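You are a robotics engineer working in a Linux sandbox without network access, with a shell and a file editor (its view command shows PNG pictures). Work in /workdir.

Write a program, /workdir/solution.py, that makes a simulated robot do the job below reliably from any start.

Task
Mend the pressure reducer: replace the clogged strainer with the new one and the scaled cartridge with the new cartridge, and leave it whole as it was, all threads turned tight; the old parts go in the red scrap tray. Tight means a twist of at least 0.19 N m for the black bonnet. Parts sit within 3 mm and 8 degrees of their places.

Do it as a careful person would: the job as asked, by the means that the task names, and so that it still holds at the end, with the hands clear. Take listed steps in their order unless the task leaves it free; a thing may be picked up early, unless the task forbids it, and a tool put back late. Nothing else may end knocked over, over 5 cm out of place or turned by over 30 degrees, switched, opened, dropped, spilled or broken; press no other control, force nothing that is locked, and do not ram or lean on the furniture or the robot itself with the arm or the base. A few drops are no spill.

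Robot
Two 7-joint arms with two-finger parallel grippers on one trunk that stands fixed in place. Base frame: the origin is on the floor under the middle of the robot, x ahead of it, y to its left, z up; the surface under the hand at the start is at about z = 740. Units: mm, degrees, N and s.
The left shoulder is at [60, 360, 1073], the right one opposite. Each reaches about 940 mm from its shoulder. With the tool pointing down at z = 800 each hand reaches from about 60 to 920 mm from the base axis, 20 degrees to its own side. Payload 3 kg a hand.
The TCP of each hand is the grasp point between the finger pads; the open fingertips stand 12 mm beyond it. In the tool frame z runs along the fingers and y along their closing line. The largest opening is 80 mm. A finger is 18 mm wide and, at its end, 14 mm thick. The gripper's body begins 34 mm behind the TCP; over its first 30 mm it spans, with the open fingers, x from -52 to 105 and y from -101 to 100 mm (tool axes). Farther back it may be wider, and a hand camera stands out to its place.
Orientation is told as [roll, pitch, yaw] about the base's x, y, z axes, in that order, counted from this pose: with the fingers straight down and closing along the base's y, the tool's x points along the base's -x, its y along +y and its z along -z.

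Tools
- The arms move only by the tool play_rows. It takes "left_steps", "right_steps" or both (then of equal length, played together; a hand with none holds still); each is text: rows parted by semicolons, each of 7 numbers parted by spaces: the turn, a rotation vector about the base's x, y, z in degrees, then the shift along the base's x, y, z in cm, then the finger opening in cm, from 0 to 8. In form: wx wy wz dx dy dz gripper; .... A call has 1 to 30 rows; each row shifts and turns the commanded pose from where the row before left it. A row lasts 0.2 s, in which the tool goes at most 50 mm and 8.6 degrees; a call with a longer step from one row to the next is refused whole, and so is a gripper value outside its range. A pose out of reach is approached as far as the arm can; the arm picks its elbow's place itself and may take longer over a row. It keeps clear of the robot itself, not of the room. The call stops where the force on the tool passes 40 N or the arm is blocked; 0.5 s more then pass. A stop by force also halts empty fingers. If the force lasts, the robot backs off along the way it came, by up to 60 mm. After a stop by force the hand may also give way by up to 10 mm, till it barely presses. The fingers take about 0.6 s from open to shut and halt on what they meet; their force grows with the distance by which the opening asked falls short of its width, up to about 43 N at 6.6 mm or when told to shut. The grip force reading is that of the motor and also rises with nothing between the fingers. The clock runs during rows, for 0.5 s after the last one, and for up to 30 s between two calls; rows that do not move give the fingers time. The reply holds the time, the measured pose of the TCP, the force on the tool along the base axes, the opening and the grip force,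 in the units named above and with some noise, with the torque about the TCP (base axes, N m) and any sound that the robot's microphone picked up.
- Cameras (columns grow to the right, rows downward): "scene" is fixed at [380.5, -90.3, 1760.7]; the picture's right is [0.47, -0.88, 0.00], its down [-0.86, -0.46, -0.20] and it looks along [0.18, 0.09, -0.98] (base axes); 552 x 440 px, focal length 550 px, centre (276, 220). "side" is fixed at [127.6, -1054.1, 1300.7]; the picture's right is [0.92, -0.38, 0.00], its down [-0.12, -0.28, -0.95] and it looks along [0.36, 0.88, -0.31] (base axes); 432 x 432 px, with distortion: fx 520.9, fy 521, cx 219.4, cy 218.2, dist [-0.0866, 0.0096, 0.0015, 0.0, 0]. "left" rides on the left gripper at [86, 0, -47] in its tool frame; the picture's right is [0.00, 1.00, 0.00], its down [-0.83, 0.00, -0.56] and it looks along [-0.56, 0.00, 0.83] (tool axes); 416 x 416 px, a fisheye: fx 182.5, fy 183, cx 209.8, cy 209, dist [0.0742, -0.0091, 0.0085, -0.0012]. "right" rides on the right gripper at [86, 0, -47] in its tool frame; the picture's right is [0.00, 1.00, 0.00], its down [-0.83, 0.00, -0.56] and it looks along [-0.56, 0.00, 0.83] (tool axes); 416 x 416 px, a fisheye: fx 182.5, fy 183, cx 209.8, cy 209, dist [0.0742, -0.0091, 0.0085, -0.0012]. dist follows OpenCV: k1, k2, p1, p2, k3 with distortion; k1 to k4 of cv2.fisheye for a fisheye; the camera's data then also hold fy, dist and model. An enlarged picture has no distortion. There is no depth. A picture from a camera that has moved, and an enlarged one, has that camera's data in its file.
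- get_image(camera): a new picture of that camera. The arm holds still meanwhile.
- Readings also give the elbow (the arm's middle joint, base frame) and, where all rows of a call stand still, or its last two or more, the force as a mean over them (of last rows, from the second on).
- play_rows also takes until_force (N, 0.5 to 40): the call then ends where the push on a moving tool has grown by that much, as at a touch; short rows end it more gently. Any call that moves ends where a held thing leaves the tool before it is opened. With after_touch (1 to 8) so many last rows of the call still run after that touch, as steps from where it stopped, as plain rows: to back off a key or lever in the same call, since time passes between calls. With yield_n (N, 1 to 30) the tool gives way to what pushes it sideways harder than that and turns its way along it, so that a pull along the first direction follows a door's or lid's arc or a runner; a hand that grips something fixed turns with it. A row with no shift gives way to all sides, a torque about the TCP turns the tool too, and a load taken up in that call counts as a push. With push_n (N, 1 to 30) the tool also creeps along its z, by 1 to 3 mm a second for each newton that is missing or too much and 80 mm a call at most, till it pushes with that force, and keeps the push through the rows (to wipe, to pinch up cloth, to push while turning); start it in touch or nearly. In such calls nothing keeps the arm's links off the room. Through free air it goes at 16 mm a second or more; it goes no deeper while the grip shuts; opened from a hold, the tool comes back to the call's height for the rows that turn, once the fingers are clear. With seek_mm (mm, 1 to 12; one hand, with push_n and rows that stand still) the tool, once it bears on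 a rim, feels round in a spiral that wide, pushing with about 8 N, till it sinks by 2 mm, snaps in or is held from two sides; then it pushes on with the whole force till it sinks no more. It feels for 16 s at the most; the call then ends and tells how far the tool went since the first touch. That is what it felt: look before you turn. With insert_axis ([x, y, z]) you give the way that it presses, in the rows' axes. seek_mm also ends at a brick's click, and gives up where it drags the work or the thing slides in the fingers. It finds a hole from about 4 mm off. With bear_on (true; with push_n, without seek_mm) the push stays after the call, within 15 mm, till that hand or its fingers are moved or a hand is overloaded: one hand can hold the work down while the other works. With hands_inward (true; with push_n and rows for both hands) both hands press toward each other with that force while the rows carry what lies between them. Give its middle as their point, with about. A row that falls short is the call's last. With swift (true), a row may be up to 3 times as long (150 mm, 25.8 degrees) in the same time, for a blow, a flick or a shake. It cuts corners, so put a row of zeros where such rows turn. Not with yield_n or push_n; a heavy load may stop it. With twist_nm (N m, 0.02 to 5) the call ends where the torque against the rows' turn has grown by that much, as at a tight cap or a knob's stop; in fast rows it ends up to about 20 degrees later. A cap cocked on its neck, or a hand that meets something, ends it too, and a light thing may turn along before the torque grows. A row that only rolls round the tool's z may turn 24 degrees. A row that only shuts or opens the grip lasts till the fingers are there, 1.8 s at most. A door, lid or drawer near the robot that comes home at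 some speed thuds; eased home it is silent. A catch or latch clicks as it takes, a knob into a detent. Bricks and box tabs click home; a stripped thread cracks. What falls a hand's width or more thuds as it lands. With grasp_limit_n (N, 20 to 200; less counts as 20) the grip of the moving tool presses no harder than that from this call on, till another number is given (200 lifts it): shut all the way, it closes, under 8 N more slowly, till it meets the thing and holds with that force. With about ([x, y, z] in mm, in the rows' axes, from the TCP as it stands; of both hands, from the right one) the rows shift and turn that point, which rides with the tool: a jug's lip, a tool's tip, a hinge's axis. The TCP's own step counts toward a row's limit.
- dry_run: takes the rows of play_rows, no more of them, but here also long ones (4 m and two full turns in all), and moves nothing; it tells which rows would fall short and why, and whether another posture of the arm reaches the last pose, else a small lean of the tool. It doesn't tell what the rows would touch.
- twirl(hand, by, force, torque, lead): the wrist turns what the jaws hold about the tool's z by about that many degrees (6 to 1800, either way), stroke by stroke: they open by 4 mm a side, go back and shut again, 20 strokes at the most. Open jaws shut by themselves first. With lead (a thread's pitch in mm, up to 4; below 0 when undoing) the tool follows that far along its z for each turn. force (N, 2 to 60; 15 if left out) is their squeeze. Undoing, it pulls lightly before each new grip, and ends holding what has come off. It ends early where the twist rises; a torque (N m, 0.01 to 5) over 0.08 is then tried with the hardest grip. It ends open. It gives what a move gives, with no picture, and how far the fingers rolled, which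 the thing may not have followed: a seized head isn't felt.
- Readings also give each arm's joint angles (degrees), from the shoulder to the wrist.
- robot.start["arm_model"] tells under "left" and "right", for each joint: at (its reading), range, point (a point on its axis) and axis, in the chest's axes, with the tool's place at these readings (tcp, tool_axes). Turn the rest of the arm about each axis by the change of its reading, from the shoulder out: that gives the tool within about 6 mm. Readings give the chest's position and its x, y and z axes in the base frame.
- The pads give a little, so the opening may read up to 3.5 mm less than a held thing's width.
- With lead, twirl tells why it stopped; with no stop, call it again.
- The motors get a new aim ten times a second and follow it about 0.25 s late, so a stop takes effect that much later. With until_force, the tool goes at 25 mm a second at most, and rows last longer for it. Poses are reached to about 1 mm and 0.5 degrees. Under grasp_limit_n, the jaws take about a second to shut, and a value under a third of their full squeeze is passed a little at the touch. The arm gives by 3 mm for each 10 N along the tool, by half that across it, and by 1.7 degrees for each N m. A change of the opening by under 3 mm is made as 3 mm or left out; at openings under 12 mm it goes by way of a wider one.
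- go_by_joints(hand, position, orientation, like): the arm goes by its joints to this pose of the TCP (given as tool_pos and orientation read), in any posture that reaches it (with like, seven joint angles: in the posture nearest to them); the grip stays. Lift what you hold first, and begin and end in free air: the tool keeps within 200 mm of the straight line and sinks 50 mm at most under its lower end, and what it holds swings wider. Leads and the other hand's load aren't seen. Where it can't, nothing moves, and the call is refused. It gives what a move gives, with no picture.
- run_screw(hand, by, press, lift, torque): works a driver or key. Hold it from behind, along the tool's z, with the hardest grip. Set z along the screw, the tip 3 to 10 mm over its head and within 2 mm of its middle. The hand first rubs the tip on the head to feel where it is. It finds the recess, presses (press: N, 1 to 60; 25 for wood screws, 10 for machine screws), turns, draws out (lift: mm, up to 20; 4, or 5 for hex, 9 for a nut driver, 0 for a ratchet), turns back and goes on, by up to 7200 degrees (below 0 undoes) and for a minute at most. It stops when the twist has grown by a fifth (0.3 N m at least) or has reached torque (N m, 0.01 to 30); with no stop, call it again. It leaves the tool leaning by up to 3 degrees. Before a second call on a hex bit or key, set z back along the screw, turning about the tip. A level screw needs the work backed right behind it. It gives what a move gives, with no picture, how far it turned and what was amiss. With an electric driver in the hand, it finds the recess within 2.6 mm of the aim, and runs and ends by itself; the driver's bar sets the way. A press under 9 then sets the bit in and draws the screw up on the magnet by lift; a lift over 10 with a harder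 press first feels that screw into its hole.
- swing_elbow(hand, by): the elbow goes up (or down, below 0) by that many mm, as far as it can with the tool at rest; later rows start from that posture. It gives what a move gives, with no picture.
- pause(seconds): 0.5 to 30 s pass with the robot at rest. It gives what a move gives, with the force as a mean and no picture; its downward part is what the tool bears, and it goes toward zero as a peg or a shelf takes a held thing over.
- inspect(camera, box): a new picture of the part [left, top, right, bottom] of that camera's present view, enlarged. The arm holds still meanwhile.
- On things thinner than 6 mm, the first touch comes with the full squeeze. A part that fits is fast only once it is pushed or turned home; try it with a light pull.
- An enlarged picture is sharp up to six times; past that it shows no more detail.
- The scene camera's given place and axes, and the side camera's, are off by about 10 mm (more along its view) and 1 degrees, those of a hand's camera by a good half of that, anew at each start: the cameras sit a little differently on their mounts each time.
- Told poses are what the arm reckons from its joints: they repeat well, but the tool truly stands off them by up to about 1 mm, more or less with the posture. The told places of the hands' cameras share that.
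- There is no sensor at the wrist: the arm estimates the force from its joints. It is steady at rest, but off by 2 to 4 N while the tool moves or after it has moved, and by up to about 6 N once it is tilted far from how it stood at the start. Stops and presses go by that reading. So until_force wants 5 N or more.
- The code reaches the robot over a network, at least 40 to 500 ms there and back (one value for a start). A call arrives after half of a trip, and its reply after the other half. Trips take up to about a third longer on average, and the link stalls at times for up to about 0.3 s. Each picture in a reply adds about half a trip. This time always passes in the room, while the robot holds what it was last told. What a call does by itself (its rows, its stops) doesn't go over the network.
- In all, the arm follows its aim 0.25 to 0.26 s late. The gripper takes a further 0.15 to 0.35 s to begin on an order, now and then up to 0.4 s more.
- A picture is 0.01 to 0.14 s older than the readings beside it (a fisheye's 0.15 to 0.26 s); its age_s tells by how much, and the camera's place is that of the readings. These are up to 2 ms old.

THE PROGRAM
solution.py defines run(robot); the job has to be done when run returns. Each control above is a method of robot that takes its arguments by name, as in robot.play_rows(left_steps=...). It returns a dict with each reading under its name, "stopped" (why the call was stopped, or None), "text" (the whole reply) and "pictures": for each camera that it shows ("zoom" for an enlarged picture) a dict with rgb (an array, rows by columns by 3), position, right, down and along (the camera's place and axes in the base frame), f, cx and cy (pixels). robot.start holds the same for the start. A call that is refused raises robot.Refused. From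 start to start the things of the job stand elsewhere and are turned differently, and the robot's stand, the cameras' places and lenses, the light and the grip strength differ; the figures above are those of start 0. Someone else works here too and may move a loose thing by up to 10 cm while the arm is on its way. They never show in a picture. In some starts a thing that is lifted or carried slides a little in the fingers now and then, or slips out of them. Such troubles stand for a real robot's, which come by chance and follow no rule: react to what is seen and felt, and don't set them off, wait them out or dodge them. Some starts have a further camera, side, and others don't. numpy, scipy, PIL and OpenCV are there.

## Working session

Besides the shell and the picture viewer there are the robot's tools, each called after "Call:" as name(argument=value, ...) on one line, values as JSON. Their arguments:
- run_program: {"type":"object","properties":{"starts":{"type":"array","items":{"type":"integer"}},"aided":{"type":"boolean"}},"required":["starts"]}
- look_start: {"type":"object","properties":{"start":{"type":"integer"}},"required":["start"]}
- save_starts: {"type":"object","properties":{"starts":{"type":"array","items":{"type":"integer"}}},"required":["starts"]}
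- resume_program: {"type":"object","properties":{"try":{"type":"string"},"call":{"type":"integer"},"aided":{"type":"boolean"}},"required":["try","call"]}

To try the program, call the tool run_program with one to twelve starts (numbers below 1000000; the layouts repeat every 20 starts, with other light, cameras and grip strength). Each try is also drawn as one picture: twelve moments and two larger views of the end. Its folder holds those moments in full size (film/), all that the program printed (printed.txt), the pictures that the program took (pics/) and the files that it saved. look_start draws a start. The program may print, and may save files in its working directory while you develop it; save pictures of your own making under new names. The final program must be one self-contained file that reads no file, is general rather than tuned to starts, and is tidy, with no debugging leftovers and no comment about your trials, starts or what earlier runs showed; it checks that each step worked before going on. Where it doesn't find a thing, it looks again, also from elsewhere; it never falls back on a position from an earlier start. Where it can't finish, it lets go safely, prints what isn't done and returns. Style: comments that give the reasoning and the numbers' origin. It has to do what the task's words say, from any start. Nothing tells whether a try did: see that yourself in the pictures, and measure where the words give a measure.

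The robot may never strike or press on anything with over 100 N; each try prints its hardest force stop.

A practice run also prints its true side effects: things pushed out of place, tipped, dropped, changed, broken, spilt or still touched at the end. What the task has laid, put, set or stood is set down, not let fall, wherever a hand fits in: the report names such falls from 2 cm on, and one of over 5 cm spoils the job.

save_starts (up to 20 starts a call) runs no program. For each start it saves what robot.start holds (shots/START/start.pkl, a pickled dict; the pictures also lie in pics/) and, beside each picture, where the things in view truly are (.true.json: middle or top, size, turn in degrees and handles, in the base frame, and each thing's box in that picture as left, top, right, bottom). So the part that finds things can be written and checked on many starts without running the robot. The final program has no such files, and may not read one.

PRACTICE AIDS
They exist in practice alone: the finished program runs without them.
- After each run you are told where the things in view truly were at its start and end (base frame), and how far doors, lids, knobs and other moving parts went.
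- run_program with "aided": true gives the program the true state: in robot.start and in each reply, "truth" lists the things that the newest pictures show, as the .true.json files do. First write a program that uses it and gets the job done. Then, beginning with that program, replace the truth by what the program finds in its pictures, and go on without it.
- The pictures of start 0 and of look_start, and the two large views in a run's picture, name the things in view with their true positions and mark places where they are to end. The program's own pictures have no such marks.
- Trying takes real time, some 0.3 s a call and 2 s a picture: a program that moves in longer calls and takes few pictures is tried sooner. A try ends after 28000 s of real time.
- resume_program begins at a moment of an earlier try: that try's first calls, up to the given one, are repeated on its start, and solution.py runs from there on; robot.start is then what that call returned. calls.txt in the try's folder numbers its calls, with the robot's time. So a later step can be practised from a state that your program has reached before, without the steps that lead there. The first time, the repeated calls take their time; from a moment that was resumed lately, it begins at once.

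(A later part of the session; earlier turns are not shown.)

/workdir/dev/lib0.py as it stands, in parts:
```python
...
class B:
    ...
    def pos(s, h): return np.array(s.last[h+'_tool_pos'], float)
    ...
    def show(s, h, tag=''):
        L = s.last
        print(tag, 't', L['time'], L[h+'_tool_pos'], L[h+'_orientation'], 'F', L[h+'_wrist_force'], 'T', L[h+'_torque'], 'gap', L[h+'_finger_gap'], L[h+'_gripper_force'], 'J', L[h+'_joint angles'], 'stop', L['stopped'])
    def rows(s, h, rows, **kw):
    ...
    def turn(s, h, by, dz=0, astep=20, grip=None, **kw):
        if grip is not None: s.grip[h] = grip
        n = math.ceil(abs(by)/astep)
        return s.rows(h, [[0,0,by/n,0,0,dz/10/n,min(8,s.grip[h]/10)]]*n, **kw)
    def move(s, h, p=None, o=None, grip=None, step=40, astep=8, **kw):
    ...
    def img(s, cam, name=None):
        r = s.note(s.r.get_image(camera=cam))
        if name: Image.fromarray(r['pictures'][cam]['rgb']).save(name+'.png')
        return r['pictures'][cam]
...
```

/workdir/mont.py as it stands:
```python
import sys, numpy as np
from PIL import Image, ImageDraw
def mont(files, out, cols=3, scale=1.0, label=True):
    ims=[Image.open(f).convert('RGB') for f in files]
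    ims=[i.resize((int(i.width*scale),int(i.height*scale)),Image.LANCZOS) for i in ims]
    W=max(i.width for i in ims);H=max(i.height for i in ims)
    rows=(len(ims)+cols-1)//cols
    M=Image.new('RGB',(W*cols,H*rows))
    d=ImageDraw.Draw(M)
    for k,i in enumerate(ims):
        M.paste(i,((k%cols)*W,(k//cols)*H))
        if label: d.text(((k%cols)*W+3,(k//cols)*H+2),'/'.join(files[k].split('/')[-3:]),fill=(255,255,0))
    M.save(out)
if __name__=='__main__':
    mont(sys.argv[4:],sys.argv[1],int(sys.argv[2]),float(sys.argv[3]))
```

Call:
resume_program(try="007_start2", call=197, aided=true)

```text
start 2: the program ran to its end; ended at 432 s after 230 calls; force stops 0; side effects: pv bonnet is still touched; picture: runs/008_start2/film.png
truly, at the start (base frame, mm): new strainer middle [450.0, -10.0, 759.0], turned 8.0 degrees; new cartridge middle [617.0, -148.0, 769.0], turned 52.0 degrees; black bonnet middle [535.0, -35.0, 857.0], turned -90.0 degrees; scrap top [464.0, 152.0, 744.0], turned -99.0 degrees; red scrap tray middle [464.0, 152.0, 754.0], turned -99.0 degrees; bright copper tee middle [447.0, 286.0, 749.0], turned 175.0 degrees; red-handled ball valve middle [504.0, 349.0, 765.0], turned -84.0 degrees; long cut tube middle [592.0, 260.0, 754.0], turned 0.0 degrees
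truly, at the end (base frame, mm): new strainer middle [535.0, -35.0, 803.0], turned 2.0 degrees; new cartridge middle [535.0, -35.0, 818.0], turned 52.0 degrees; yellow slip ring middle [535.0, -36.0, 833.0], turned -89.0 degrees; red valve spring middle [535.0, -34.0, 852.0], turned -90.0 degrees; brass spring plate middle [535.0, -35.0, 876.0], turned -90.0 degrees; black bonnet middle [535.0, -35.0, 864.0], turned 93.0 degrees; clogged strainer middle [439.0, 156.0, 763.0], turned -99.0 degrees; scaled cartridge middle [488.0, 148.0, 773.0], turned -98.0 degrees; scrap top [465.0, 152.0, 744.0], turned -99.0 degrees; red scrap tray middle [465.0, 152.0, 754.0], turned -99.0 degrees; pressure reducer leaflet middle [828.0, -24.0, 873.0], turned -96.0 degrees; long cut tube middle [592.0, 260.0, 754.0], turned 0.0 degrees; long cut tube middle [640.0, 260.0, 754.0], turned 0.0 degrees; long cut tube middle [688.0, 260.0, 754.0], turned 0.0 degrees; bright copper tee middle [447.0, 286.0, 749.0], turned 175.0 degrees; red-handled ball valve middle [504.0, 349.0, 765.0], turned -84.0 degrees
ve spring [534.0, -32.0, 868.0] 0 -90.0
   >> ["stopped in row 6 (right hand): the force on the tool changed by as much as was asked; the commanded pose now lies on the row's line, as far along as the tool got"]
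  in (0, -2) dz 0.1 t 393.9 [535.4, -36.9, 858.1] [0.1, 0.0, 0.3] F [1.0, 0.3, 1.6] T [-0.1, 0.18, 0.18] gap 23.6 18.1 J [0.1, 27.6, 34.0, 121.2, -24.9, 38.0, 50.7] stop stopped in row 6 (right hand): the force on the tool changed by as much as was asked; the commanded pose now lies on the row's line, as far along as the tool got
  truth red valve spring [536.0, -37.0, 852.0] 0 -90.0
   >> ["stopped in row 3 (right hand): the force on the tool changed by as much as was asked; the commanded pose now lies on the row's line, as far along as the tool got"]
  in (0, 3) dz 16.0 t 397.9 [534.9, -32.6, 874.0] [0.0, 0.0, 0.3] F [0.0, 0.1, 1.5] T [-0.06, 0.02, 0.09] gap 23.6 18.3 J [-0.2, 26.0, 35.0, 120.8, -23.1, 39.7, 49.9] stop stopped in row 3 (right hand): the force on the tool changed by as much as was asked; the commanded pose now lies on the row's line, as far along as the tool got
  truth red valve spring [535.0, -33.0, 868.0] 0 -90.0
   >> ["stopped in row 6 (right hand): the force on the tool changed by as much as was asked; the commanded pose now lies on the row's line, as far along as the tool got"]
  in (0, 0) dz -0.1 t 402.4 [535.2, -34.4, 857.9] [0.0, 0.0, 0.3] F [-0.3, 2.0, -0.7] T [-0.27, -0.05, 0.17] gap 23.6 17.7 J [0.9, 27.7, 33.5, 120.9, -24.5, 38.0, 50.7] stop stopped in row 6 (right hand): the force on the tool changed by as much as was asked; the commanded pose now lies on the row's line, as far along as the tool got
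  truth red valve spring [535.0, -34.0, 852.0] 0 -90.0
  truth red valve spring [535.0, -34.0, 852.0] 0 -90.0
grip bon t 417.4 [419.0, -131.6, 812.6] [-0.2, -0.1, -0.1] F [0.6, 2.3, 2.1] T [-0.26, 0.1, 0.01] gap 35.9 18.0 J [-5.2, 15.4, 32.6, 149.8, -27.0, 19.0, 52.2] stop None
   >> ["stopped in row 22 (right hand): the force on the tool changed by as much as was asked; the commanded pose now lies on the row's line, as far along as the tool got"]
bonnet on t 431.6 [534.9, -34.9, 886.0] [-0.2, -0.1, 130.0] F [2.6, 3.7, 0.5] T [-0.38, -0.1, 0.12] gap 35.9 18.3 J [-0.6, 24.1, 35.3, 121.3, -21.2, 40.3, -81.2] stop stopped in row 22 (right hand): the force on the tool changed by as much as was asked; the commanded pose now lies on the row's line, as far along as the tool got
  truth black bonnet [535.0, -35.0, 864.0] 0 93.0
```

```bash
cd /workdir/runs/008*; grep -v '>>' printed.txt | sed 's/ J \[.*//' ; tail -1 calls.txt; python3 ../../mont.py /tmp/a.png 4 1 str0_z.png str1_z.png str1_s.png str2_z.png cart0_z.png cart1_z.png cart1_s.png cart2_z.png ring1_z.png spring1_z.png bon0_z.png bon1_z.png
```

```text
grip str t 220.5 [450.5, -9.3, 784.1] [0.1, 0.2, -0.2] F [1.9, 0.6, 0.5] T [-0.14, 0.24, 0.24] gap 37.1 17.7
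  truth new strainer [535.0, -34.0, 840.0] 0 8.0
  in (0, 1) dz 28.0 t 229.9 [535.3, -33.9, 856.0] [0.1, 0.2, -0.2] F [2.3, 0.8, -1.8] T [-0.24, 0.2, 0.03] gap 37.1 17.3
  truth new strainer [535.0, -34.0, 832.0] 0 8.0
  in (0, -1) dz 27.6 t 233.8 [534.8, -35.0, 855.6] [0.1, 0.3, -0.2] F [-0.3, 1.4, -1.3] T [-0.23, 0.13, -0.05] gap 37.1 17.3
  truth new strainer [535.0, -35.0, 831.0] 2 7.0
  in (0, 2) dz 28.4 t 237.6 [534.7, -33.5, 856.4] [0.1, 0.2, -0.2] F [-0.9, -0.5, -0.4] T [-0.07, 0.04, 0.15] gap 37.1 17.1
  truth new strainer [535.0, -34.0, 832.0] 2 7.0
  in (0, -2) dz -0.2 t 242.9 [535.5, -35.7, 827.8] [0.3, 0.1, -0.2] F [1.1, 3.9, 0.8] T [-0.13, -0.04, 0.25] gap 37.1 17.1
  truth new strainer [535.0, -36.0, 804.0] 0 7.0
  in (0, 3) dz 30.2 t 248.3 [535.1, -33.7, 858.2] [0.2, 0.2, -0.2] F [-1.0, 0.9, 0.3] T [-0.14, -0.1, 0.13] gap 36.4 17.1
  truth new strainer [534.0, -33.0, 833.0] 4 2.0
  in (0, 0) dz 28.2 t 252.2 [535.1, -35.4, 856.2] [0.2, 0.2, -0.2] F [1.8, -0.7, 0.1] T [-0.08, 0.14, 0.01] gap 36.4 17.0
  truth new strainer [535.0, -34.0, 831.0] 3 2.0
  truth new strainer [535.0, -35.0, 803.0] 0 1.0
grip cart t 267.6 [616.2, -147.0, 796.1] [0.1, 0.2, 0.3] F [-0.7, 0.3, 2.5] T [-0.14, 0.03, 0.24] gap 14.5 18.3
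  truth new cartridge [536.0, -34.0, 857.0] 1 52.0
  in (0, 1) dz 0.0 t 278.5 [534.4, -33.2, 845.0] [0.1, 0.0, 0.2] F [-0.8, 1.0, 1.9] T [-0.14, 0.04, 0.18] gap 14.5 17.4
  truth new cartridge [535.0, -33.0, 819.0] 0 52.0
  in (0, -1) dz -0.2 t 284.6 [535.0, -36.3, 844.8] [0.1, 0.0, 0.2] F [-0.2, -0.1, -0.1] T [-0.04, 0.09, 0.3] gap 14.5 17.5
  truth new cartridge [536.0, -36.0, 819.0] 0 52.0
  in (0, 2) dz -0.3 t 290.7 [534.5, -33.2, 844.7] [0.0, 0.0, 0.3] F [-0.9, -1.0, -0.1] T [-0.1, 0.07, 0.17] gap 14.5 17.9
  truth new cartridge [535.0, -33.0, 819.0] 0 52.0
  in (0, -2) dz -0.2 t 296.9 [534.9, -36.2, 844.8] [0.1, 0.0, 0.2] F [0.4, 1.0, 0.5] T [-0.03, 0.12, 0.14] gap 14.5 18.2
  truth new cartridge [536.0, -36.0, 819.0] 0 52.0
  in (0, 3) dz -0.3 t 303.0 [534.5, -33.1, 844.7] [0.0, 0.0, 0.3] F [0.8, -1.7, 0.7] T [-0.02, 0.18, 0.16] gap 14.5 17.9
  truth new cartridge [535.0, -33.0, 819.0] 1 52.0
  in (0, 0) dz 0.0 t 309.1 [535.9, -34.2, 845.0] [0.1, 0.0, 0.3] F [-0.7, 0.7, 2.0] T [-0.15, -0.01, 0.11] gap 14.5 17.9
  truth new cartridge [537.0, -34.0, 819.0] 1 52.0
  truth new cartridge [536.0, -34.0, 818.0] 0 52.0
grip ring t 323.9 [661.2, -20.6, 753.0] [-0.1, 0.1, -0.2] F [0.3, -0.3, 1.3] T [-0.1, 0.17, 0.11] gap 36.4 18.4
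  truth yellow slip ring [534.0, -36.0, 844.0] 0 -90.0
  in (0, 1) dz -0.1 t 334.0 [535.1, -34.5, 841.9] [0.0, 0.1, -0.2] F [-0.3, 1.2, 0.4] T [-0.05, 0.08, 0.25] gap 36.4 18.2
  truth yellow slip ring [534.0, -34.0, 833.0] 0 -90.0
  in (0, -1) dz 0.6 t 338.1 [535.2, -36.1, 842.6] [0.0, 0.1, -0.2] F [-1.3, -0.2, 0.2] T [-0.09, -0.05, 0.12] gap 36.4 17.7
  truth yellow slip ring [534.0, -36.0, 834.0] 0 -90.0
  in (0, 2) dz 0.6 t 342.1 [534.7, -33.3, 842.6] [0.0, 0.1, -0.2] F [1.6, -0.5, -1.8] T [0.02, 0.26, 0.15] gap 36.4 18.1
  truth yellow slip ring [534.0, -33.0, 834.0] 0 -90.0
  in (0, -2) dz 2.3 t 346.2 [534.3, -36.3, 844.3] [0.0, 0.1, -0.2] F [0.2, -0.4, 0.0] T [-0.04, 0.17, 0.17] gap 36.4 17.9
  truth yellow slip ring [534.0, -36.0, 836.0] 0 -90.0
  in (0, 3) dz 2.3 t 350.0 [535.7, -32.6, 844.3] [0.0, 0.1, -0.2] F [0.4, 1.0, 1.2] T [-0.14, 0.14, 0.17] gap 36.4 17.8
  truth yellow slip ring [535.0, -33.0, 836.0] 0 -90.0
  in (0, 0) dz -0.6 t 353.9 [535.2, -35.0, 841.4] [0.0, 0.1, -0.2] F [-0.2, 1.9, 1.6] T [-0.29, 0.09, 0.11] gap 36.4 17.7
  truth yellow slip ring [534.0, -35.0, 833.0] 0 -90.0
  truth yellow slip ring [534.0, -35.0, 833.0] 0 -90.0
grip spring t 369.5 [659.6, 101.4, 766.0] [0.0, 0.0, 0.3] F [0.5, 0.3, 2.3] T [-0.11, 0.18, 0.2] gap 23.6 17.9
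  truth red valve spring [535.0, -35.0, 872.0] 0 -90.0
  in (0, 1) dz 0.2 t 380.5 [535.3, -34.2, 858.2] [0.0, 0.0, 0.3] F [-0.5, -0.5, 1.5] T [-0.06, -0.05, 0.05] gap 23.6 18.1
  truth red valve spring [536.0, -34.0, 852.0] 0 -90.0
  in (0, -1) dz 0.0 t 385.3 [535.5, -35.7, 858.0] [0.0, 0.0, 0.3] F [0.2, 1.4, -0.4] T [-0.24, -0.01, 0.25] gap 23.6 18.1
  truth red valve spring [536.0, -36.0, 852.0] 0 -90.0
  in (0, 2) dz 16.2 t 389.4 [534.1, -32.6, 874.2] [0.0, 0.0, 0.3] F [1.0, 0.5, 1.0] T [-0.1, 0.02, 0.13] gap 23.6 18.3
  truth red valve spring [534.0, -32.0, 868.0] 0 -90.0
  in (0, -2) dz 0.1 t 393.9 [535.4, -36.9, 858.1] [0.1, 0.0, 0.3] F [1.0, 0.3, 1.6] T [-0.1, 0.18, 0.18] gap 23.6 18.1
  truth red valve spring [536.0, -37.0, 852.0] 0 -90.0
  in (0, 3) dz 16.0 t 397.9 [534.9, -32.6, 874.0] [0.0, 0.0, 0.3] F [0.0, 0.1, 1.5] T [-0.06, 0.02, 0.09] gap 23.6 18.3
  truth red valve spring [535.0, -33.0, 868.0] 0 -90.0
  in (0, 0) dz -0.1 t 402.4 [535.2, -34.4, 857.9] [0.0, 0.0, 0.3] F [-0.3, 2.0, -0.7] T [-0.27, -0.05, 0.17] gap 23.6 17.7
  truth red valve spring [535.0, -34.0, 852.0] 0 -90.0
  truth red valve spring [535.0, -34.0, 852.0] 0 -90.0
grip bon t 417.4 [419.0, -131.6, 812.6] [-0.2, -0.1, -0.1] F [0.6, 2.3, 2.1] T [-0.26, 0.1, 0.01] gap 35.9 18.0
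bonnet on t 431.6 [534.9, -34.9, 886.0] [-0.2, -0.1, 130.0] F [2.6, 3.7, 0.5] T [-0.38, -0.1, 0.12] gap 35.9 18.3
  truth black bonnet [535.0, -35.0, 864.0] 0 93.0
427 432.1 s get_image
```

View /tmp/a.png

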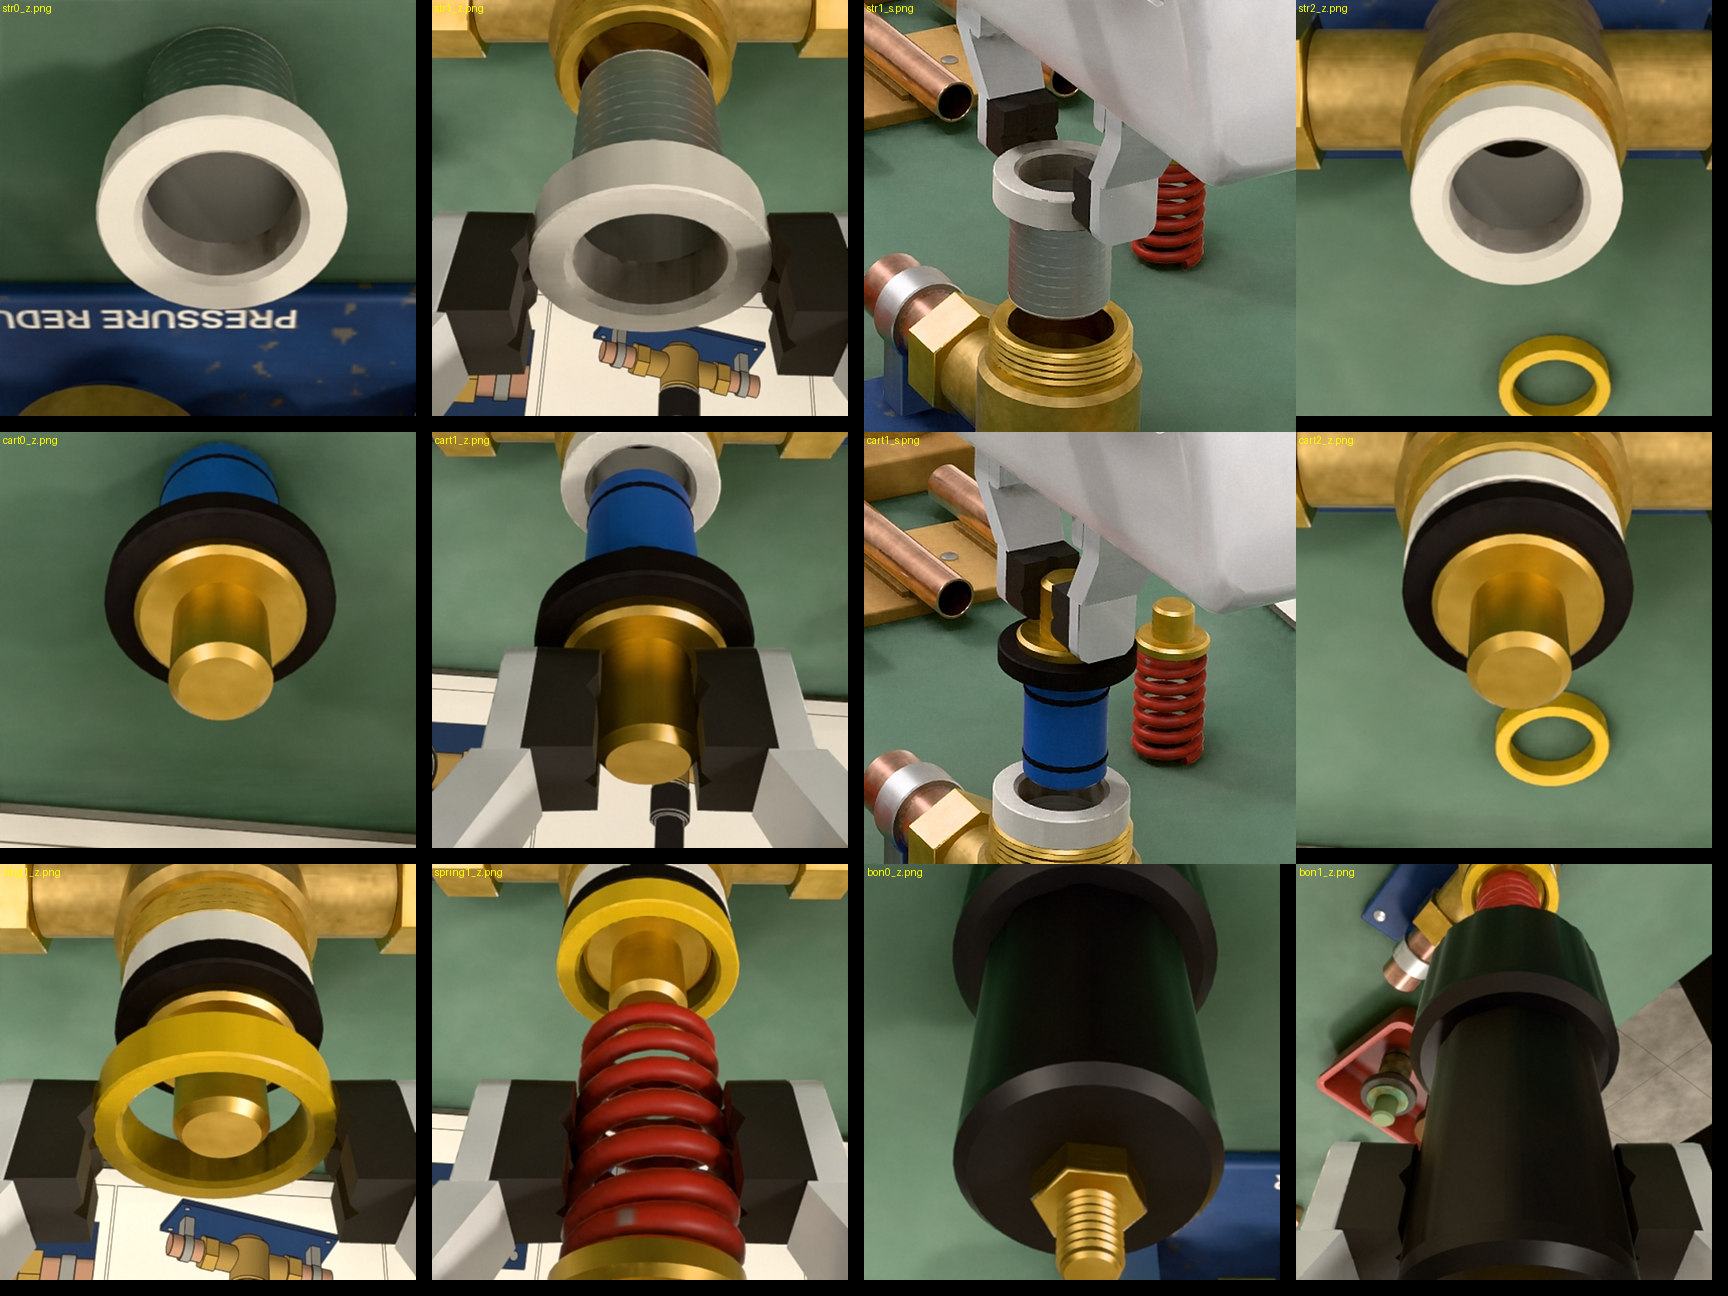

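```bash
cd /workdir; cat > dev/e7.py <<'EOF'
def run(robot):
    b = B(robot); h='right'; b.grip[h]=0
    side = b.img('side')
    def T(*ns):
        b.img(h)
        for n in ns: t=b.truth[n]; print('  truth', n, t['centre'], t['tilt'], t['yaw'])
    b.move(h, [535,-35,885.5], [0,0,130], grasp_limit_n=200)
    for i in range(6):
        b.turn(h, -90, -0.5, astep=15); b.show(h, 'turn')
        b.turn(h, -90, -0.5, astep=15); b.show(h, 'turn')
        T('black bonnet')
        b.move(h, grip=48)
        b.turn(h, 180, astep=23); b.show(h, 'back')
        b.move(h, grip=0); b.show(h, 'grip')
    for i in range(13):
        b.turn(h, -10, -10/180, astep=5); b.show(h, 'turn')
    for i in range(16):
        b.turn(h, -5, -5/180, astep=2.5); b.show(h, 'turn')
        if i%4==3: T('black bonnet')
EOF
cat dev/lib0.py dev/e7.py > solution.py
```

```text
(no output)
```

Call:
resume_program(try="008_start2", call=427, aided=true)

```text
start 2: the program ran to its end; ended at 526 s after 71 calls; force stops 0; side effects: pv bonnet is still touched; picture: runs/009_start2/film.png
truly, at the start (base frame, mm): new strainer middle [450.0, -10.0, 759.0], turned 8.0 degrees; new cartridge middle [617.0, -148.0, 769.0], turned 52.0 degrees; black bonnet middle [535.0, -35.0, 857.0], turned -90.0 degrees; scrap top [464.0, 152.0, 744.0], turned -99.0 degrees; red scrap tray middle [464.0, 152.0, 754.0], turned -99.0 degrees; bright copper tee middle [447.0, 286.0, 749.0], turned 175.0 degrees; red-handled ball valve middle [504.0, 349.0, 765.0], turned -84.0 degrees; long cut tube middle [592.0, 260.0, 754.0], turned 0.0 degrees
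truly, at the end (base frame, mm): new strainer middle [535.0, -35.0, 803.0], turned 2.0 degrees; new cartridge middle [535.0, -35.0, 818.0], turned 52.0 degrees; yellow slip ring middle [535.0, -36.0, 833.0], turned -89.0 degrees; red valve spring middle [535.0, -34.0, 852.0], turned -90.0 degrees; brass spring plate middle [535.0, -35.0, 876.0], turned -90.0 degrees; black bonnet middle [535.0, -35.0, 857.0], turned -88.0 degrees; clogged strainer middle [439.0, 156.0, 763.0], turned -99.0 degrees; scaled cartridge middle [488.0, 148.0, 773.0], turned -98.0 degrees; scrap top [465.0, 152.0, 744.0], turned -99.0 degrees; red scrap tray middle [465.0, 152.0, 754.0], turned -99.0 degrees; pressure reducer leaflet middle [828.0, -24.0, 873.0], turned -96.0 degrees; long cut tube middle [592.0, 260.0, 754.0], turned 0.0 degrees; long cut tube middle [640.0, 260.0, 754.0], turned 0.0 degrees; long cut tube middle [688.0, 260.0, 754.0], turned 0.0 degrees; bright copper tee middle [447.0, 286.0, 749.0], turned 175.0 degrees; red-handled ball valve middle [504.0, 349.0, 765.0], turned -84.0 degrees
 510.1 [535.1, -34.8, 878.3] [-0.1, -0.2, -15.2] F [2.7, 1.8, -0.4] T [-0.13, -0.02, 0.06] gap 35.0 29.8 J [27.3, 20.7, 7.1, 121.9, -4.6, 37.5, 52.8] stop None
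turn t 511.2 [535.1, -34.9, 878.2] [-0.1, -0.2, -20.1] F [2.9, 4.1, -0.6] T [-0.55, -0.09, 0.03] gap 35.0 29.4 J [28.0, 20.7, 6.4, 121.9, -4.1, 37.5, 57.3] stop None
  truth black bonnet [535.0, -35.0, 857.0] 0 -50.0
turn t 512.6 [535.1, -34.8, 878.2] [-0.1, -0.2, -25.0] F [2.8, 1.4, 0.6] T [-0.01, 0.04, 0.17] gap 35.0 29.7 J [28.9, 20.7, 5.6, 121.9, -3.6, 37.5, 62.0] stop None
turn t 513.7 [535.1, -34.8, 878.2] [-0.1, -0.2, -29.9] F [3.0, 1.6, 0.1] T [-0.12, 0.1, 0.08] gap 35.0 30.1 J [29.6, 20.7, 4.8, 121.9, -3.2, 37.5, 66.6] stop None
turn t 514.8 [535.1, -34.8, 878.2] [-0.1, -0.2, -34.8] F [3.2, 2.5, 1.4] T [-0.18, 0.09, 0.29] gap 35.0 29.9 J [30.4, 20.7, 4.0, 121.9, -2.7, 37.5, 71.2] stop None
turn t 515.9 [535.1, -34.8, 878.1] [-0.1, -0.2, -39.9] F [4.6, -0.1, 1.8] T [0.1, 0.23, 0.28] gap 35.0 29.6 J [31.2, 20.7, 3.2, 121.9, -2.3, 37.5, 76.0] stop None
  truth black bonnet [535.0, -35.0, 857.0] 0 -70.0
turn t 517.3 [535.1, -34.8, 878.1] [-0.1, -0.2, -44.6] F [5.2, 2.7, 0.7] T [-0.29, 0.29, 0.39] gap 35.0 29.9 J [32.0, 20.6, 2.4, 121.9, -1.8, 37.6, 80.3] stop None
turn t 518.4 [535.1, -34.8, 878.1] [-0.1, -0.3, -49.6] F [5.2, 1.5, -0.1] T [-0.29, 0.33, 0.43] gap 35.0 29.5 J [32.8, 20.6, 1.6, 121.9, -1.4, 37.6, 85.0] stop None
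turn t 519.5 [535.1, -34.8, 878.1] [-0.1, -0.3, -54.5] F [6.5, 3.1, -0.7] T [-0.05, 0.27, 0.45] gap 35.0 30.1 J [33.6, 20.6, 0.9, 121.9, -0.9, 37.6, 89.6] stop None
turn t 520.7 [534.9, -34.5, 878.1] [-0.1, -0.3, -58.9] F [3.8, 3.5, -0.4] T [-0.21, 0.06, 0.75] gap 35.0 30.1 J [34.3, 20.6, 0.2, 121.8, -0.5, 37.6, 93.8] stop None
  truth black bonnet [535.0, -35.0, 857.0] 0 -88.0
turn t 522.0 [534.3, -33.3, 878.2] [-0.1, -0.3, -63.7] F [3.7, 6.3, -0.8] T [-0.27, 0.01, 0.68] gap 35.7 30.1 J [35.1, 20.7, -0.6, 121.8, -0.1, 37.6, 98.5] stop None
turn t 523.1 [535.0, -34.8, 878.0] [0.1, -0.3, -68.9] F [2.9, 3.8, -0.5] T [-0.39, 0.2, 0.56] gap 36.0 29.9 J [35.9, 20.6, -1.4, 121.9, 0.4, 37.5, 103.2] stop None
turn t 524.3 [535.0, -34.8, 878.1] [0.0, 0.0, -74.0] F [2.9, 4.1, -0.6] T [-0.29, 0.15, 0.58] gap 36.2 30.5 J [36.5, 20.6, -2.1, 121.9, 1.3, 37.4, 107.5] stop None
turn t 525.4 [535.3, -35.4, 878.3] [0.1, 0.0, -79.5] F [2.7, 3.8, 0.7] T [-0.36, 0.13, 0.43] gap 35.9 29.5 J [37.3, 20.6, -3.0, 122.0, 1.7, 37.3, 112.7] stop None
  truth black bonnet [535.0, -35.0, 857.0] 0 -88.0
```

```bash
cd /workdir/runs/009*; cat printed.txt | sed 's/ J \[.*//' ; tail -1 calls.txt
```

```text
turn t 435.9 [535.3, -35.0, 885.2] [-0.2, -0.2, 39.8] F [4.5, 3.7, 1.0] T [-0.47, 0.08, 0.17] gap 35.9 29.4
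turn t 437.8 [535.0, -35.1, 884.8] [-0.1, -0.3, -49.9] F [3.6, 2.9, 0.2] T [-0.42, 0.07, 0.13] gap 35.9 30.1
  truth black bonnet [535.0, -35.0, 863.0] 0 -87.0
back t 442.2 [533.8, -35.9, 884.6] [0.1, 0.1, 130.1] F [-0.5, 1.2, 0.5] T [-0.11, 0.03, 0.13] gap 47.8 0.0
grip t 444.2 [535.1, -35.1, 885.1] [0.1, 0.1, 129.8] F [2.1, 3.5, -0.3] T [-0.37, 0.03, 0.14] gap 35.7 30.2
turn t 446.1 [534.9, -35.0, 884.6] [0.0, 0.1, 39.6] F [3.3, 3.8, 1.0] T [-0.34, 0.17, 0.12] gap 35.7 29.9
turn t 448.0 [535.1, -35.1, 884.1] [0.0, -0.2, -50.1] F [3.4, 4.7, -0.2] T [-0.27, 0.25, 0.09] gap 35.7 30.0
  truth black bonnet [535.0, -35.0, 862.0] 0 95.0
back t 452.4 [533.4, -35.7, 883.0] [-0.1, 0.2, 130.3] F [1.7, 1.4, -0.4] T [-0.16, 0.22, 0.05] gap 47.6 0.2
grip t 454.2 [534.8, -34.6, 883.4] [0.0, 0.1, 130.0] F [3.1, 5.1, 0.7] T [-0.25, 0.12, 0.14] gap 35.5 29.9
turn t 456.1 [535.6, -34.6, 882.8] [0.0, 0.1, 39.8] F [6.0, 6.0, -0.4] T [-0.22, 0.19, 0.05] gap 35.5 30.3
turn t 458.0 [535.5, -35.5, 882.5] [0.0, -0.2, -50.3] F [4.5, 3.4, 0.4] T [-0.32, 0.38, 0.22] gap 35.5 30.1
  truth black bonnet [535.0, -35.0, 861.0] 0 -84.0
back t 461.7 [534.1, -35.4, 882.0] [0.4, 0.1, 130.3] F [-0.1, 0.1, -1.2] T [-0.01, 0.08, 0.04] gap 48.5 0.0
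grip t 463.6 [535.1, -34.9, 881.9] [-0.1, 0.2, 129.9] F [1.7, 3.2, 0.0] T [-0.23, -0.13, 0.08] gap 35.4 29.6
turn t 465.4 [535.2, -34.9, 881.4] [-0.1, -0.1, 39.9] F [2.7, 5.8, -0.4] T [-0.46, 0.05, 0.06] gap 35.4 30.3
turn t 467.3 [535.2, -35.2, 881.1] [-0.1, -0.1, -50.0] F [4.4, 4.3, 0.3] T [-0.31, 0.1, 0.26] gap 35.4 30.2
  truth black bonnet [535.0, -35.0, 860.0] 0 97.0
back t 471.6 [533.7, -35.6, 881.0] [-0.1, 0.1, 130.2] F [1.3, 0.6, -1.6] T [0.03, 0.27, 0.09] gap 48.5 0.1
grip t 473.4 [534.8, -34.5, 881.1] [-0.2, 0.0, 129.8] F [2.7, 3.8, -0.6] T [-0.2, 0.03, 0.07] gap 35.0 30.6
turn t 475.4 [535.6, -34.5, 880.6] [-0.1, -0.3, 40.1] F [5.9, 5.8, -1.5] T [-0.32, 0.0, 0.1] gap 35.0 29.4
turn t 477.3 [535.4, -35.4, 880.1] [0.0, -0.3, -50.1] F [2.8, 2.8, -0.2] T [-0.31, 0.08, 0.13] gap 35.0 29.5
  truth black bonnet [535.0, -35.0, 859.0] 0 -81.0
back t 481.1 [534.1, -36.2, 879.5] [0.0, 0.1, 130.3] F [0.5, 0.4, 2.7] T [-0.05, 0.21, 0.08] gap 48.1 0.1
grip t 483.0 [535.0, -34.8, 879.8] [-0.2, 0.0, 129.9] F [2.3, 3.7, 1.5] T [-0.21, 0.1, -0.03] gap 35.0 30.0
turn t 484.9 [535.4, -34.9, 879.3] [-0.2, -0.1, 40.1] F [5.4, 6.3, -1.4] T [-0.32, 0.09, 0.1] gap 35.0 30.3
turn t 486.8 [535.4, -35.3, 879.0] [-0.1, -0.2, -50.0] F [4.3, 4.2, -1.0] T [-0.42, 0.14, -0.06] gap 35.0 30.2
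  truth black bonnet [535.0, -35.0, 858.0] 0 100.0
back t 490.6 [534.0, -35.6, 878.9] [-0.1, -0.2, 130.1] F [0.1, 1.3, 0.5] T [-0.23, 0.08, 0.14] gap 47.9 0.0
grip t 492.4 [535.3, -34.8, 879.0] [-0.2, -0.1, 129.9] F [2.2, 4.0, 0.2] T [-0.19, 0.13, 0.02] gap 35.0 29.7
turn t 493.5 [535.3, -34.8, 878.9] [-0.2, -0.1, 120.2] F [2.4, 6.0, -0.7] T [-0.39, 0.07, 0.01] gap 35.0 29.4
turn t 494.6 [535.3, -34.8, 878.8] [-0.2, -0.1, 109.8] F [0.7, 4.1, -0.1] T [-0.09, -0.2, 0.03] gap 35.0 29.9
turn t 495.7 [535.3, -34.8, 878.8] [-0.2, -0.1, 100.0] F [2.9, 2.9, 0.7] T [0.05, 0.16, 0.0] gap 35.0 30.1
turn t 496.8 [535.3, -34.8, 878.7] [-0.2, -0.1, 90.2] F [3.9, 3.7, 0.0] T [-0.11, 0.19, 0.14] gap 35.0 30.2
turn t 497.9 [535.3, -34.8, 878.7] [-0.2, -0.1, 80.1] F [2.9, 2.9, -0.8] T [-0.11, 0.1, 0.13] gap 35.0 30.2
turn t 499.0 [535.3, -34.8, 878.6] [-0.2, -0.2, 70.2] F [3.2, 3.0, 0.0] T [-0.17, 0.13, 0.05] gap 35.0 30.2
turn t 500.1 [535.3, -34.7, 878.6] [-0.2, -0.1, 60.0] F [3.4, 1.8, 0.9] T [-0.27, 0.06, 0.16] gap 35.0 29.9
turn t 501.2 [535.3, -34.7, 878.5] [-0.2, -0.1, 50.2] F [3.5, 2.4, 0.4] T [-0.28, 0.0, 0.15] gap 35.0 30.1
turn t 502.4 [535.1, -34.8, 878.5] [-0.2, -0.2, 39.9] F [4.8, 3.4, 0.7] T [-0.37, 0.31, 0.17] gap 35.0 30.2
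turn t 503.5 [535.1, -34.8, 878.5] [-0.2, -0.2, 29.9] F [2.7, 1.7, 0.3] T [-0.15, 0.09, 0.2] gap 35.0 30.5
turn t 504.6 [535.1, -34.9, 878.4] [-0.2, -0.2, 20.2] F [3.6, 2.9, 0.2] T [-0.4, -0.01, 0.04] gap 35.0 30.5
turn t 505.7 [535.1, -34.9, 878.4] [-0.2, -0.2, 10.0] F [3.1, 3.2, 0.7] T [-0.49, 0.03, 0.07] gap 35.0 29.9
turn t 506.8 [535.1, -34.9, 878.3] [-0.1, -0.2, -0.1] F [3.0, 2.3, -1.2] T [-0.33, 0.03, 0.05] gap 35.0 30.1
turn t 507.9 [535.1, -34.9, 878.3] [-0.1, -0.2, -4.9] F [3.7, 1.7, -0.5] T [-0.34, 0.09, 0.09] gap 35.0 30.1
turn t 509.0 [535.1, -34.9, 878.3] [-0.1, -0.2, -10.0] F [3.4, 2.0, 0.5] T [-0.16, 0.12, 0.17] gap 35.0 30.4
turn t 510.1 [535.1, -34.8, 878.3] [-0.1, -0.2, -15.2] F [2.7, 1.8, -0.4] T [-0.13, -0.02, 0.06] gap 35.0 29.8
turn t 511.2 [535.1, -34.9, 878.2] [-0.1, -0.2, -20.1] F [2.9, 4.1, -0.6] T [-0.55, -0.09, 0.03] gap 35.0 29.4
  truth black bonnet [535.0, -35.0, 857.0] 0 -50.0
turn t 512.6 [535.1, -34.8, 878.2] [-0.1, -0.2, -25.0] F [2.8, 1.4, 0.6] T [-0.01, 0.04, 0.17] gap 35.0 29.7
turn t 513.7 [535.1, -34.8, 878.2] [-0.1, -0.2, -29.9] F [3.0, 1.6, 0.1] T [-0.12, 0.1, 0.08] gap 35.0 30.1
turn t 514.8 [535.1, -34.8, 878.2] [-0.1, -0.2, -34.8] F [3.2, 2.5, 1.4] T [-0.18, 0.09, 0.29] gap 35.0 29.9
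turn t 515.9 [535.1, -34.8, 878.1] [-0.1, -0.2, -39.9] F [4.6, -0.1, 1.8] T [0.1, 0.23, 0.28] gap 35.0 29.6
  truth black bonnet [535.0, -35.0, 857.0] 0 -70.0
turn t 517.3 [535.1, -34.8, 878.1] [-0.1, -0.2, -44.6] F [5.2, 2.7, 0.7] T [-0.29, 0.29, 0.39] gap 35.0 29.9
turn t 518.4 [535.1, -34.8, 878.1] [-0.1, -0.3, -49.6] F [5.2, 1.5, -0.1] T [-0.29, 0.33, 0.43] gap 35.0 29.5
turn t 519.5 [535.1, -34.8, 878.1] [-0.1, -0.3, -54.5] F [6.5, 3.1, -0.7] T [-0.05, 0.27, 0.45] gap 35.0 30.1
turn t 520.7 [534.9, -34.5, 878.1] [-0.1, -0.3, -58.9] F [3.8, 3.5, -0.4] T [-0.21, 0.06, 0.75] gap 35.0 30.1
  truth black bonnet [535.0, -35.0, 857.0] 0 -88.0
turn t 522.0 [534.3, -33.3, 878.2] [-0.1, -0.3, -63.7] F [3.7, 6.3, -0.8] T [-0.27, 0.01, 0.68] gap 35.7 30.1
turn t 523.1 [535.0, -34.8, 878.0] [0.1, -0.3, -68.9] F [2.9, 3.8, -0.5] T [-0.39, 0.2, 0.56] gap 36.0 29.9
turn t 524.3 [535.0, -34.8, 878.1] [0.0, 0.0, -74.0] F [2.9, 4.1, -0.6] T [-0.29, 0.15, 0.58] gap 36.2 30.5
turn t 525.4 [535.3, -35.4, 878.3] [0.1, 0.0, -79.5] F [2.7, 3.8, 0.7] T [-0.36, 0.13, 0.43] gap 35.9 29.5
  truth black bonnet [535.0, -35.0, 857.0] 0 -88.0
498 525.6 s get_image
```

```bash
cd /workdir; cat > dev/e8.py <<'EOF'
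def run(robot):
    b = B(robot); h='right'
    b.move('left', [450, 420, 1150], [0,0,0])
    rng=np.random.default_rng(0)
    for k in range(5):
        t=np.array([535,-35,960.])+rng.uniform(-20,20,3)
        b.move(h, t, [0,0,0])
        print('err', (b.pos(h)-t).round(2), b.last['right_orientation'])
        for j in range(4):
            d=t-b.pos(h)
            b.rows(h, [[0,0,0,*(d/10),8]])
            print('   servo', (b.pos(h)-t).round(2), b.last['right_orientation'], b.last['time'])
        for j in range(3):
            b.rows(h, [[0,0,0,0,0,-0.2,8]]*3)
            print('   down', (b.pos(h)-t).round(2), b.last['right_orientation'])
    r=robot.get_image(camera='right'); print(r.keys()); print(r['text'])
    r=robot.pause(seconds=1); print(r['text'])
    print([robot.pause(seconds=0.5)['right_torque'] for i in range(6)])
    r=robot.dry_run(right_steps='0 0 -120 0 0 0 8; 0 0 0 60 30 -20 8'); print(r['text'], r.keys())
    r=robot.dry_run(right_steps='0 0 20 0 0 0 8'); print(r['text'], r.keys())
EOF
cat dev/lib0.py dev/e8.py > solution.py
```

```text
(no output)
```

Call:
run_program(starts=[2,23], aided=true)

```text
start 2: the program ran to its end; ended at 57 s after 51 calls; force stops 0; side effects: none; picture: runs/010_start2/film.png
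truly, at the start (base frame, mm): new strainer middle [450.0, -10.0, 759.0], turned 8.0 degrees; new cartridge middle [617.0, -148.0, 769.0], turned 52.0 degrees; black bonnet middle [535.0, -35.0, 857.0], turned -90.0 degrees; scrap top [464.0, 152.0, 744.0], turned -99.0 degrees; red scrap tray middle [464.0, 152.0, 754.0], turned -99.0 degrees; bright copper tee middle [447.0, 286.0, 749.0], turned 175.0 degrees; red-handled ball valve middle [504.0, 349.0, 765.0], turned -84.0 degrees; long cut tube middle [592.0, 260.0, 754.0], turned 0.0 degrees
truly, at the end (base frame, mm): new strainer middle [450.0, -10.0, 759.0], turned 8.0 degrees; new cartridge middle [617.0, -148.0, 769.0], turned 52.0 degrees; black bonnet middle [535.0, -35.0, 857.0], turned -90.0 degrees; scrap top [464.0, 152.0, 744.0], turned -99.0 degrees; pressure reducer leaflet middle [828.0, -24.0, 873.0], turned -96.0 degrees; red scrap tray middle [464.0, 152.0, 754.0], turned -99.0 degrees; long cut tube middle [592.0, 260.0, 754.0], turned 0.0 degrees; long cut tube middle [640.0, 260.0, 754.0], turned 0.0 degrees; red-handled ball valve middle [504.0, 349.0, 765.0], turned -84.0 degrees; long cut tube middle [688.0, 260.0, 754.0], turned 0.0 degrees; bright end cap middle [452.0, 395.0, 747.0], turned 90.0 degrees; bright end cap middle [444.0, 450.0, 747.0], turned 90.0 degrees; bright copper tee middle [447.0, 286.0, 749.0], turned 175.0 degrees; bright copper elbow middle [517.0, 456.0, 749.0], turned 155.0 degrees; bright end cap middle [450.0, 505.0, 747.0], turned 90.0 degrees; blue-handled ball valve middle [484.0, 562.0, 765.0], turned -98.0 degrees
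7.51] [-0.1, 0.0, 0.0]
err [ 0.03 -0.48 -0.44] [-0.1, 0.1, 0.1]
   servo [-0.07 -0.68 -0.44] [-0.1, 0.0, 0.0] 23.6
   servo [-0.07  0.82  0.16] [-0.1, 0.0, 0.0] 24.5
   servo [ 0.53 -0.28 -0.24] [-0.1, 0.0, 0.0] 25.4
   servo [ 0.53 -0.28 -0.14] [-0.1, 0.0, 0.0] 26.3
   down [ 0.03 -0.48 -5.14] [-0.1, 0.0, 0.0]
   down [  0.03  -0.58 -11.44] [-0.1, 0.0, 0.0]
   down [  0.13   0.02 -17.44] [-0.1, 0.0, 0.0]
err [ 0.3  -0.83 -0.21] [-0.1, 0.1, 0.0]
   servo [-0.1  -0.03 -0.51] [-0.1, 0.0, 0.0] 32.0
   servo [-0.1  -0.03 -0.61] [-0.1, 0.0, 0.0] 32.9
   servo [0.8  0.07 0.49] [-0.1, 0.0, 0.0] 33.8
   servo [-0.5  -0.33  0.59] [-0.1, 0.0, 0.0] 34.7
   down [-0.1  -0.13 -5.71] [-0.1, 0.0, 0.0]
   down [ -0.8   -0.23 -11.81] [-0.1, 0.0, 0.0]
   down [ -0.5   -0.13 -17.81] [-0.1, 0.0, 0.0]
err [ 0.6  -1.04 -1.19] [0.0, 0.0, 0.0]
   servo [-0.2   0.26  0.31] [-0.1, 0.0, 0.0] 40.6
   servo [-0.1   0.16  0.21] [-0.1, 0.0, 0.0] 41.5
   servo [-0.1   0.26  0.21] [-0.1, 0.0, 0.0] 42.4
   servo [ 0.5  -0.84  0.31] [-0.1, 0.0, 0.0] 43.3
   down [ 0.6  -0.64 -6.09] [-0.1, 0.0, 0.0]
   down [  0.5   -0.74 -12.09] [-0.1, 0.0, 0.0]
   down [  0.4   -0.64 -18.09] [-0.1, 0.0, 0.0]
dict_keys(['stopped', 'text', 'taken', 'truth', 'pictures'])
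taken
time: 49.2
left_tool_pos: [450.0, 419.4, 1150.5]
left_orientation: [0.0, 0.0, 0.1]
left_wrist_force: [-0.5, -0.2, -1.1]
left_mean force: [-0.46, -0.18, -1.03]
left_torque: [0.06, -0.03, -0.04]
left_finger_gap: 80.1
left_gripper_force: 0.0
left_joint angles: [1.2, -30.1, -8.2, 136.3, -4.3, 73.5, -4.7]
left_elbow: [-27.2, 374.1, 1387.0]
right_tool_pos: [549.6, -54.3, 951.0]
right_orientation: [-0.1, 0.0, 0.0]
right_wrist_force: [-0.8, 2.3, -0.3]
right_mean force: [-0.65, 2.29, -0.35]
right_torque: [-0.28, -0.09, 0.25]
right_finger_gap: 80.1
right_gripper_force: 0.1
right_joint angles: [16.6, 13.9, 15.8, 119.9, -5.2, 46.9, 35.5]
right_elbow: [199.8, -295.2, 1360.9]
chest position: [-0.2, 0.0, 1073.0]
chest axes: [[1.0, 0.0, 0.0], [0.0, 1.0, 0.0], [0.0, 0.0, 1.0]]
[[-0.27, -0.09, 0.25], [-0.28, -0.09, 0.25], [-0.27, -0.09, 0.25], [-0.28, -0.08, 0.25], [-0.27, -0.08, 0.25], [-0.28, -0.1, 0.25]]
right hand would fall short: row 2 (row 2: joint 7 at its end (1 is at the shoulder); short by 556.0 mm and 0.0 degrees; no clear posture reaches the last pose from here) dict_keys(['stopped', 'text', 'right hand would fall short', 'truth', 'pictures'])
every row is in reach dict_keys(['stopped', 'text', 'every row is in reach', 'truth', 'pictures'])

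start 23: the program ran to its end; ended at 73 s after 51 calls; force stops 0; side effects: none; picture: runs/010_start23/film.png
truly, at the start (base frame, mm): new strainer middle [568.0, -181.0, 759.0], turned 88.0 degrees; new cartridge middle [695.0, -132.0, 769.0], turned 8.0 degrees; black bonnet middle [535.0, -35.0, 857.0], turned -90.0 degrees; scrap top [487.0, 174.0, 744.0], turned -54.0 degrees; long cut tube middle [592.0, 260.0, 754.0], turned 0.0 degrees; long cut tube middle [640.0, 260.0, 754.0], turned 0.0 degrees; long cut tube middle [688.0, 260.0, 754.0], turned 0.0 degrees; red scrap tray middle [487.0, 174.0, 754.0], turned -54.0 degrees; red-handled ball valve middle [504.0, 349.0, 765.0], turned -84.0 degrees; bright copper tee middle [447.0, 286.0, 749.0], turned 175.0 degrees; pressure reducer leaflet middle [854.0, -30.0, 873.0], turned -92.0 degrees; bright end cap middle [452.0, 395.0, 747.0], turned 90.0 degrees
truly, at the end (base frame, mm): new strainer middle [568.0, -181.0, 759.0], turned 88.0 degrees; new cartridge middle [695.0, -132.0, 769.0], turned 8.0 degrees; black bonnet middle [535.0, -35.0, 857.0], turned -90.0 degrees; scrap top [487.0, 174.0, 744.0], turned -54.0 degrees; red scrap tray middle [487.0, 174.0, 754.0], turned -54.0 degrees; pressure reducer leaflet middle [854.0, -30.0, 873.0], turned -92.0 degrees; long cut tube middle [592.0, 260.0, 754.0], turned 0.0 degrees; long cut tube middle [640.0, 260.0, 754.0], turned 0.0 degrees; red-handled ball valve middle [504.0, 349.0, 765.0], turned -84.0 degrees; long cut tube middle [688.0, 260.0, 754.0], turned 0.0 degrees; bright end cap middle [452.0, 395.0, 747.0], turned 90.0 degrees; bright end cap middle [444.0, 450.0, 747.0], turned 90.0 degrees;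 bright copper tee middle [447.0, 286.0, 749.0], turned 175.0 degrees; bright copper elbow middle [517.0, 456.0, 749.0], turned 155.0 degrees; bright end cap middle [450.0, 505.0, 747.0], turned 90.0 degrees; blue-handled ball valve middle [484.0, 562.0, 765.0], turned -98.0 degrees
0.0, 0.0, 0.1]
   down [  0.14  -0.53 -17.91] [0.0, 0.0, 0.1]
err [ 0.53 -0.98  0.46] [0.0, 0.1, 0.1]
   servo [-0.77  0.82 -0.94] [0.0, 0.0, 0.1] 29.8
   servo [ 0.23 -0.18  0.16] [0.0, 0.0, 0.0] 30.9
   servo [ 0.13 -0.18  0.06] [0.0, 0.0, 0.1] 32.1
   servo [ 0.13 -0.18  0.06] [0.0, 0.0, 0.0] 33.2
   down [ 0.43  0.02 -5.94] [0.0, 0.0, 0.0]
   down [  0.53  -0.18 -12.14] [0.0, 0.0, 0.0]
   down [ -0.27  -0.08 -17.74] [0.0, 0.0, 0.1]
err [-0.1  -0.13 -0.21] [0.0, 0.1, 0.1]
   servo [-0.   -0.43 -0.51] [0.0, 0.0, 0.1] 40.2
   servo [ 0.4  -0.53 -0.01] [0.0, 0.0, 0.0] 41.4
   servo [0.3  0.77 0.29] [0.0, 0.0, 0.1] 42.5
   servo [-0.1  -0.13  0.09] [0.0, 0.0, 0.0] 43.7
   down [-0.1   0.17 -5.91] [0.0, 0.0, 0.0]
   down [ -0.4    0.07 -12.31] [0.0, 0.0, 0.0]
   down [ -0.1    0.17 -18.51] [0.0, 0.0, 0.1]
err [ 0.7   0.46 -0.29] [0.0, 0.0, 0.1]
   servo [-0.2  -0.84  0.01] [0.0, 0.0, 0.0] 51.8
   servo [-0.4   0.66 -0.19] [0.0, 0.0, 0.1] 53.8
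   servo [-0.2  -0.64 -0.29] [0.0, 0.0, 0.0] 54.9
   servo [ 0.2  -0.44  0.31] [0.0, 0.0, 0.0] 56.0
   down [ 0.6  -0.64 -5.39] [0.0, 0.0, 0.1]
   down [  0.2   -0.34 -11.59] [0.0, 0.0, 0.1]
   down [  0.5   -0.44 -17.39] [0.0, 0.0, 0.0]
dict_keys(['stopped', 'text', 'taken', 'truth', 'pictures'])
taken
time: 63.1
left_tool_pos: [451.0, 419.5, 1149.8]
left_orientation: [0.0, 0.1, 0.1]
left_wrist_force: [0.5, 0.1, -0.5]
left_mean force: [0.42, 0.03, -0.5]
left_torque: [-0.03, 0.1, -0.11]
left_finger_gap: 80.0
left_gripper_force: 0.1
left_joint angles: [1.0, -29.8, -8.1, 136.2, -4.2, 73.5, -4.6]
left_elbow: [-26.3, 373.2, 1388.2]
right_tool_pos: [549.8, -54.1, 951.8]
right_orientation: [0.0, 0.0, 0.1]
right_wrist_force: [0.0, -0.2, 1.0]
right_mean force: [0.04, -0.25, 1.06]
right_torque: [0.04, -0.06, -0.01]
right_finger_gap: 80.0
right_gripper_force: 0.1
right_joint angles: [14.9, 14.0, 17.6, 119.9, -5.7, 47.0, 35.9]
right_elbow: [201.0, -296.9, 1361.0]
chest position: [0.1, -0.0, 1073.1]
chest axes: [[1.0, 0.0, 0.0], [0.0, 1.0, 0.0], [0.0, 0.0, 1.0]]
[[0.05, -0.07, 0.0], [0.06, -0.06, 0.0], [0.05, -0.06, -0.01], [0.05, -0.06, -0.01], [0.04, -0.05, 0.0], [0.03, -0.07, 0.0]]
right hand would fall short: row 2 (row 2: joint 7 at its end (1 is at the shoulder); short by 558.0 mm and 0.0 degrees; no clear posture reaches the last pose from here) dict_keys(['stopped', 'text', 'right hand would fall short', 'truth', 'pictures'])
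every row is in reach dict_keys(['stopped', 'text', 'every row is in reach', 'truth', 'pictures'])
```

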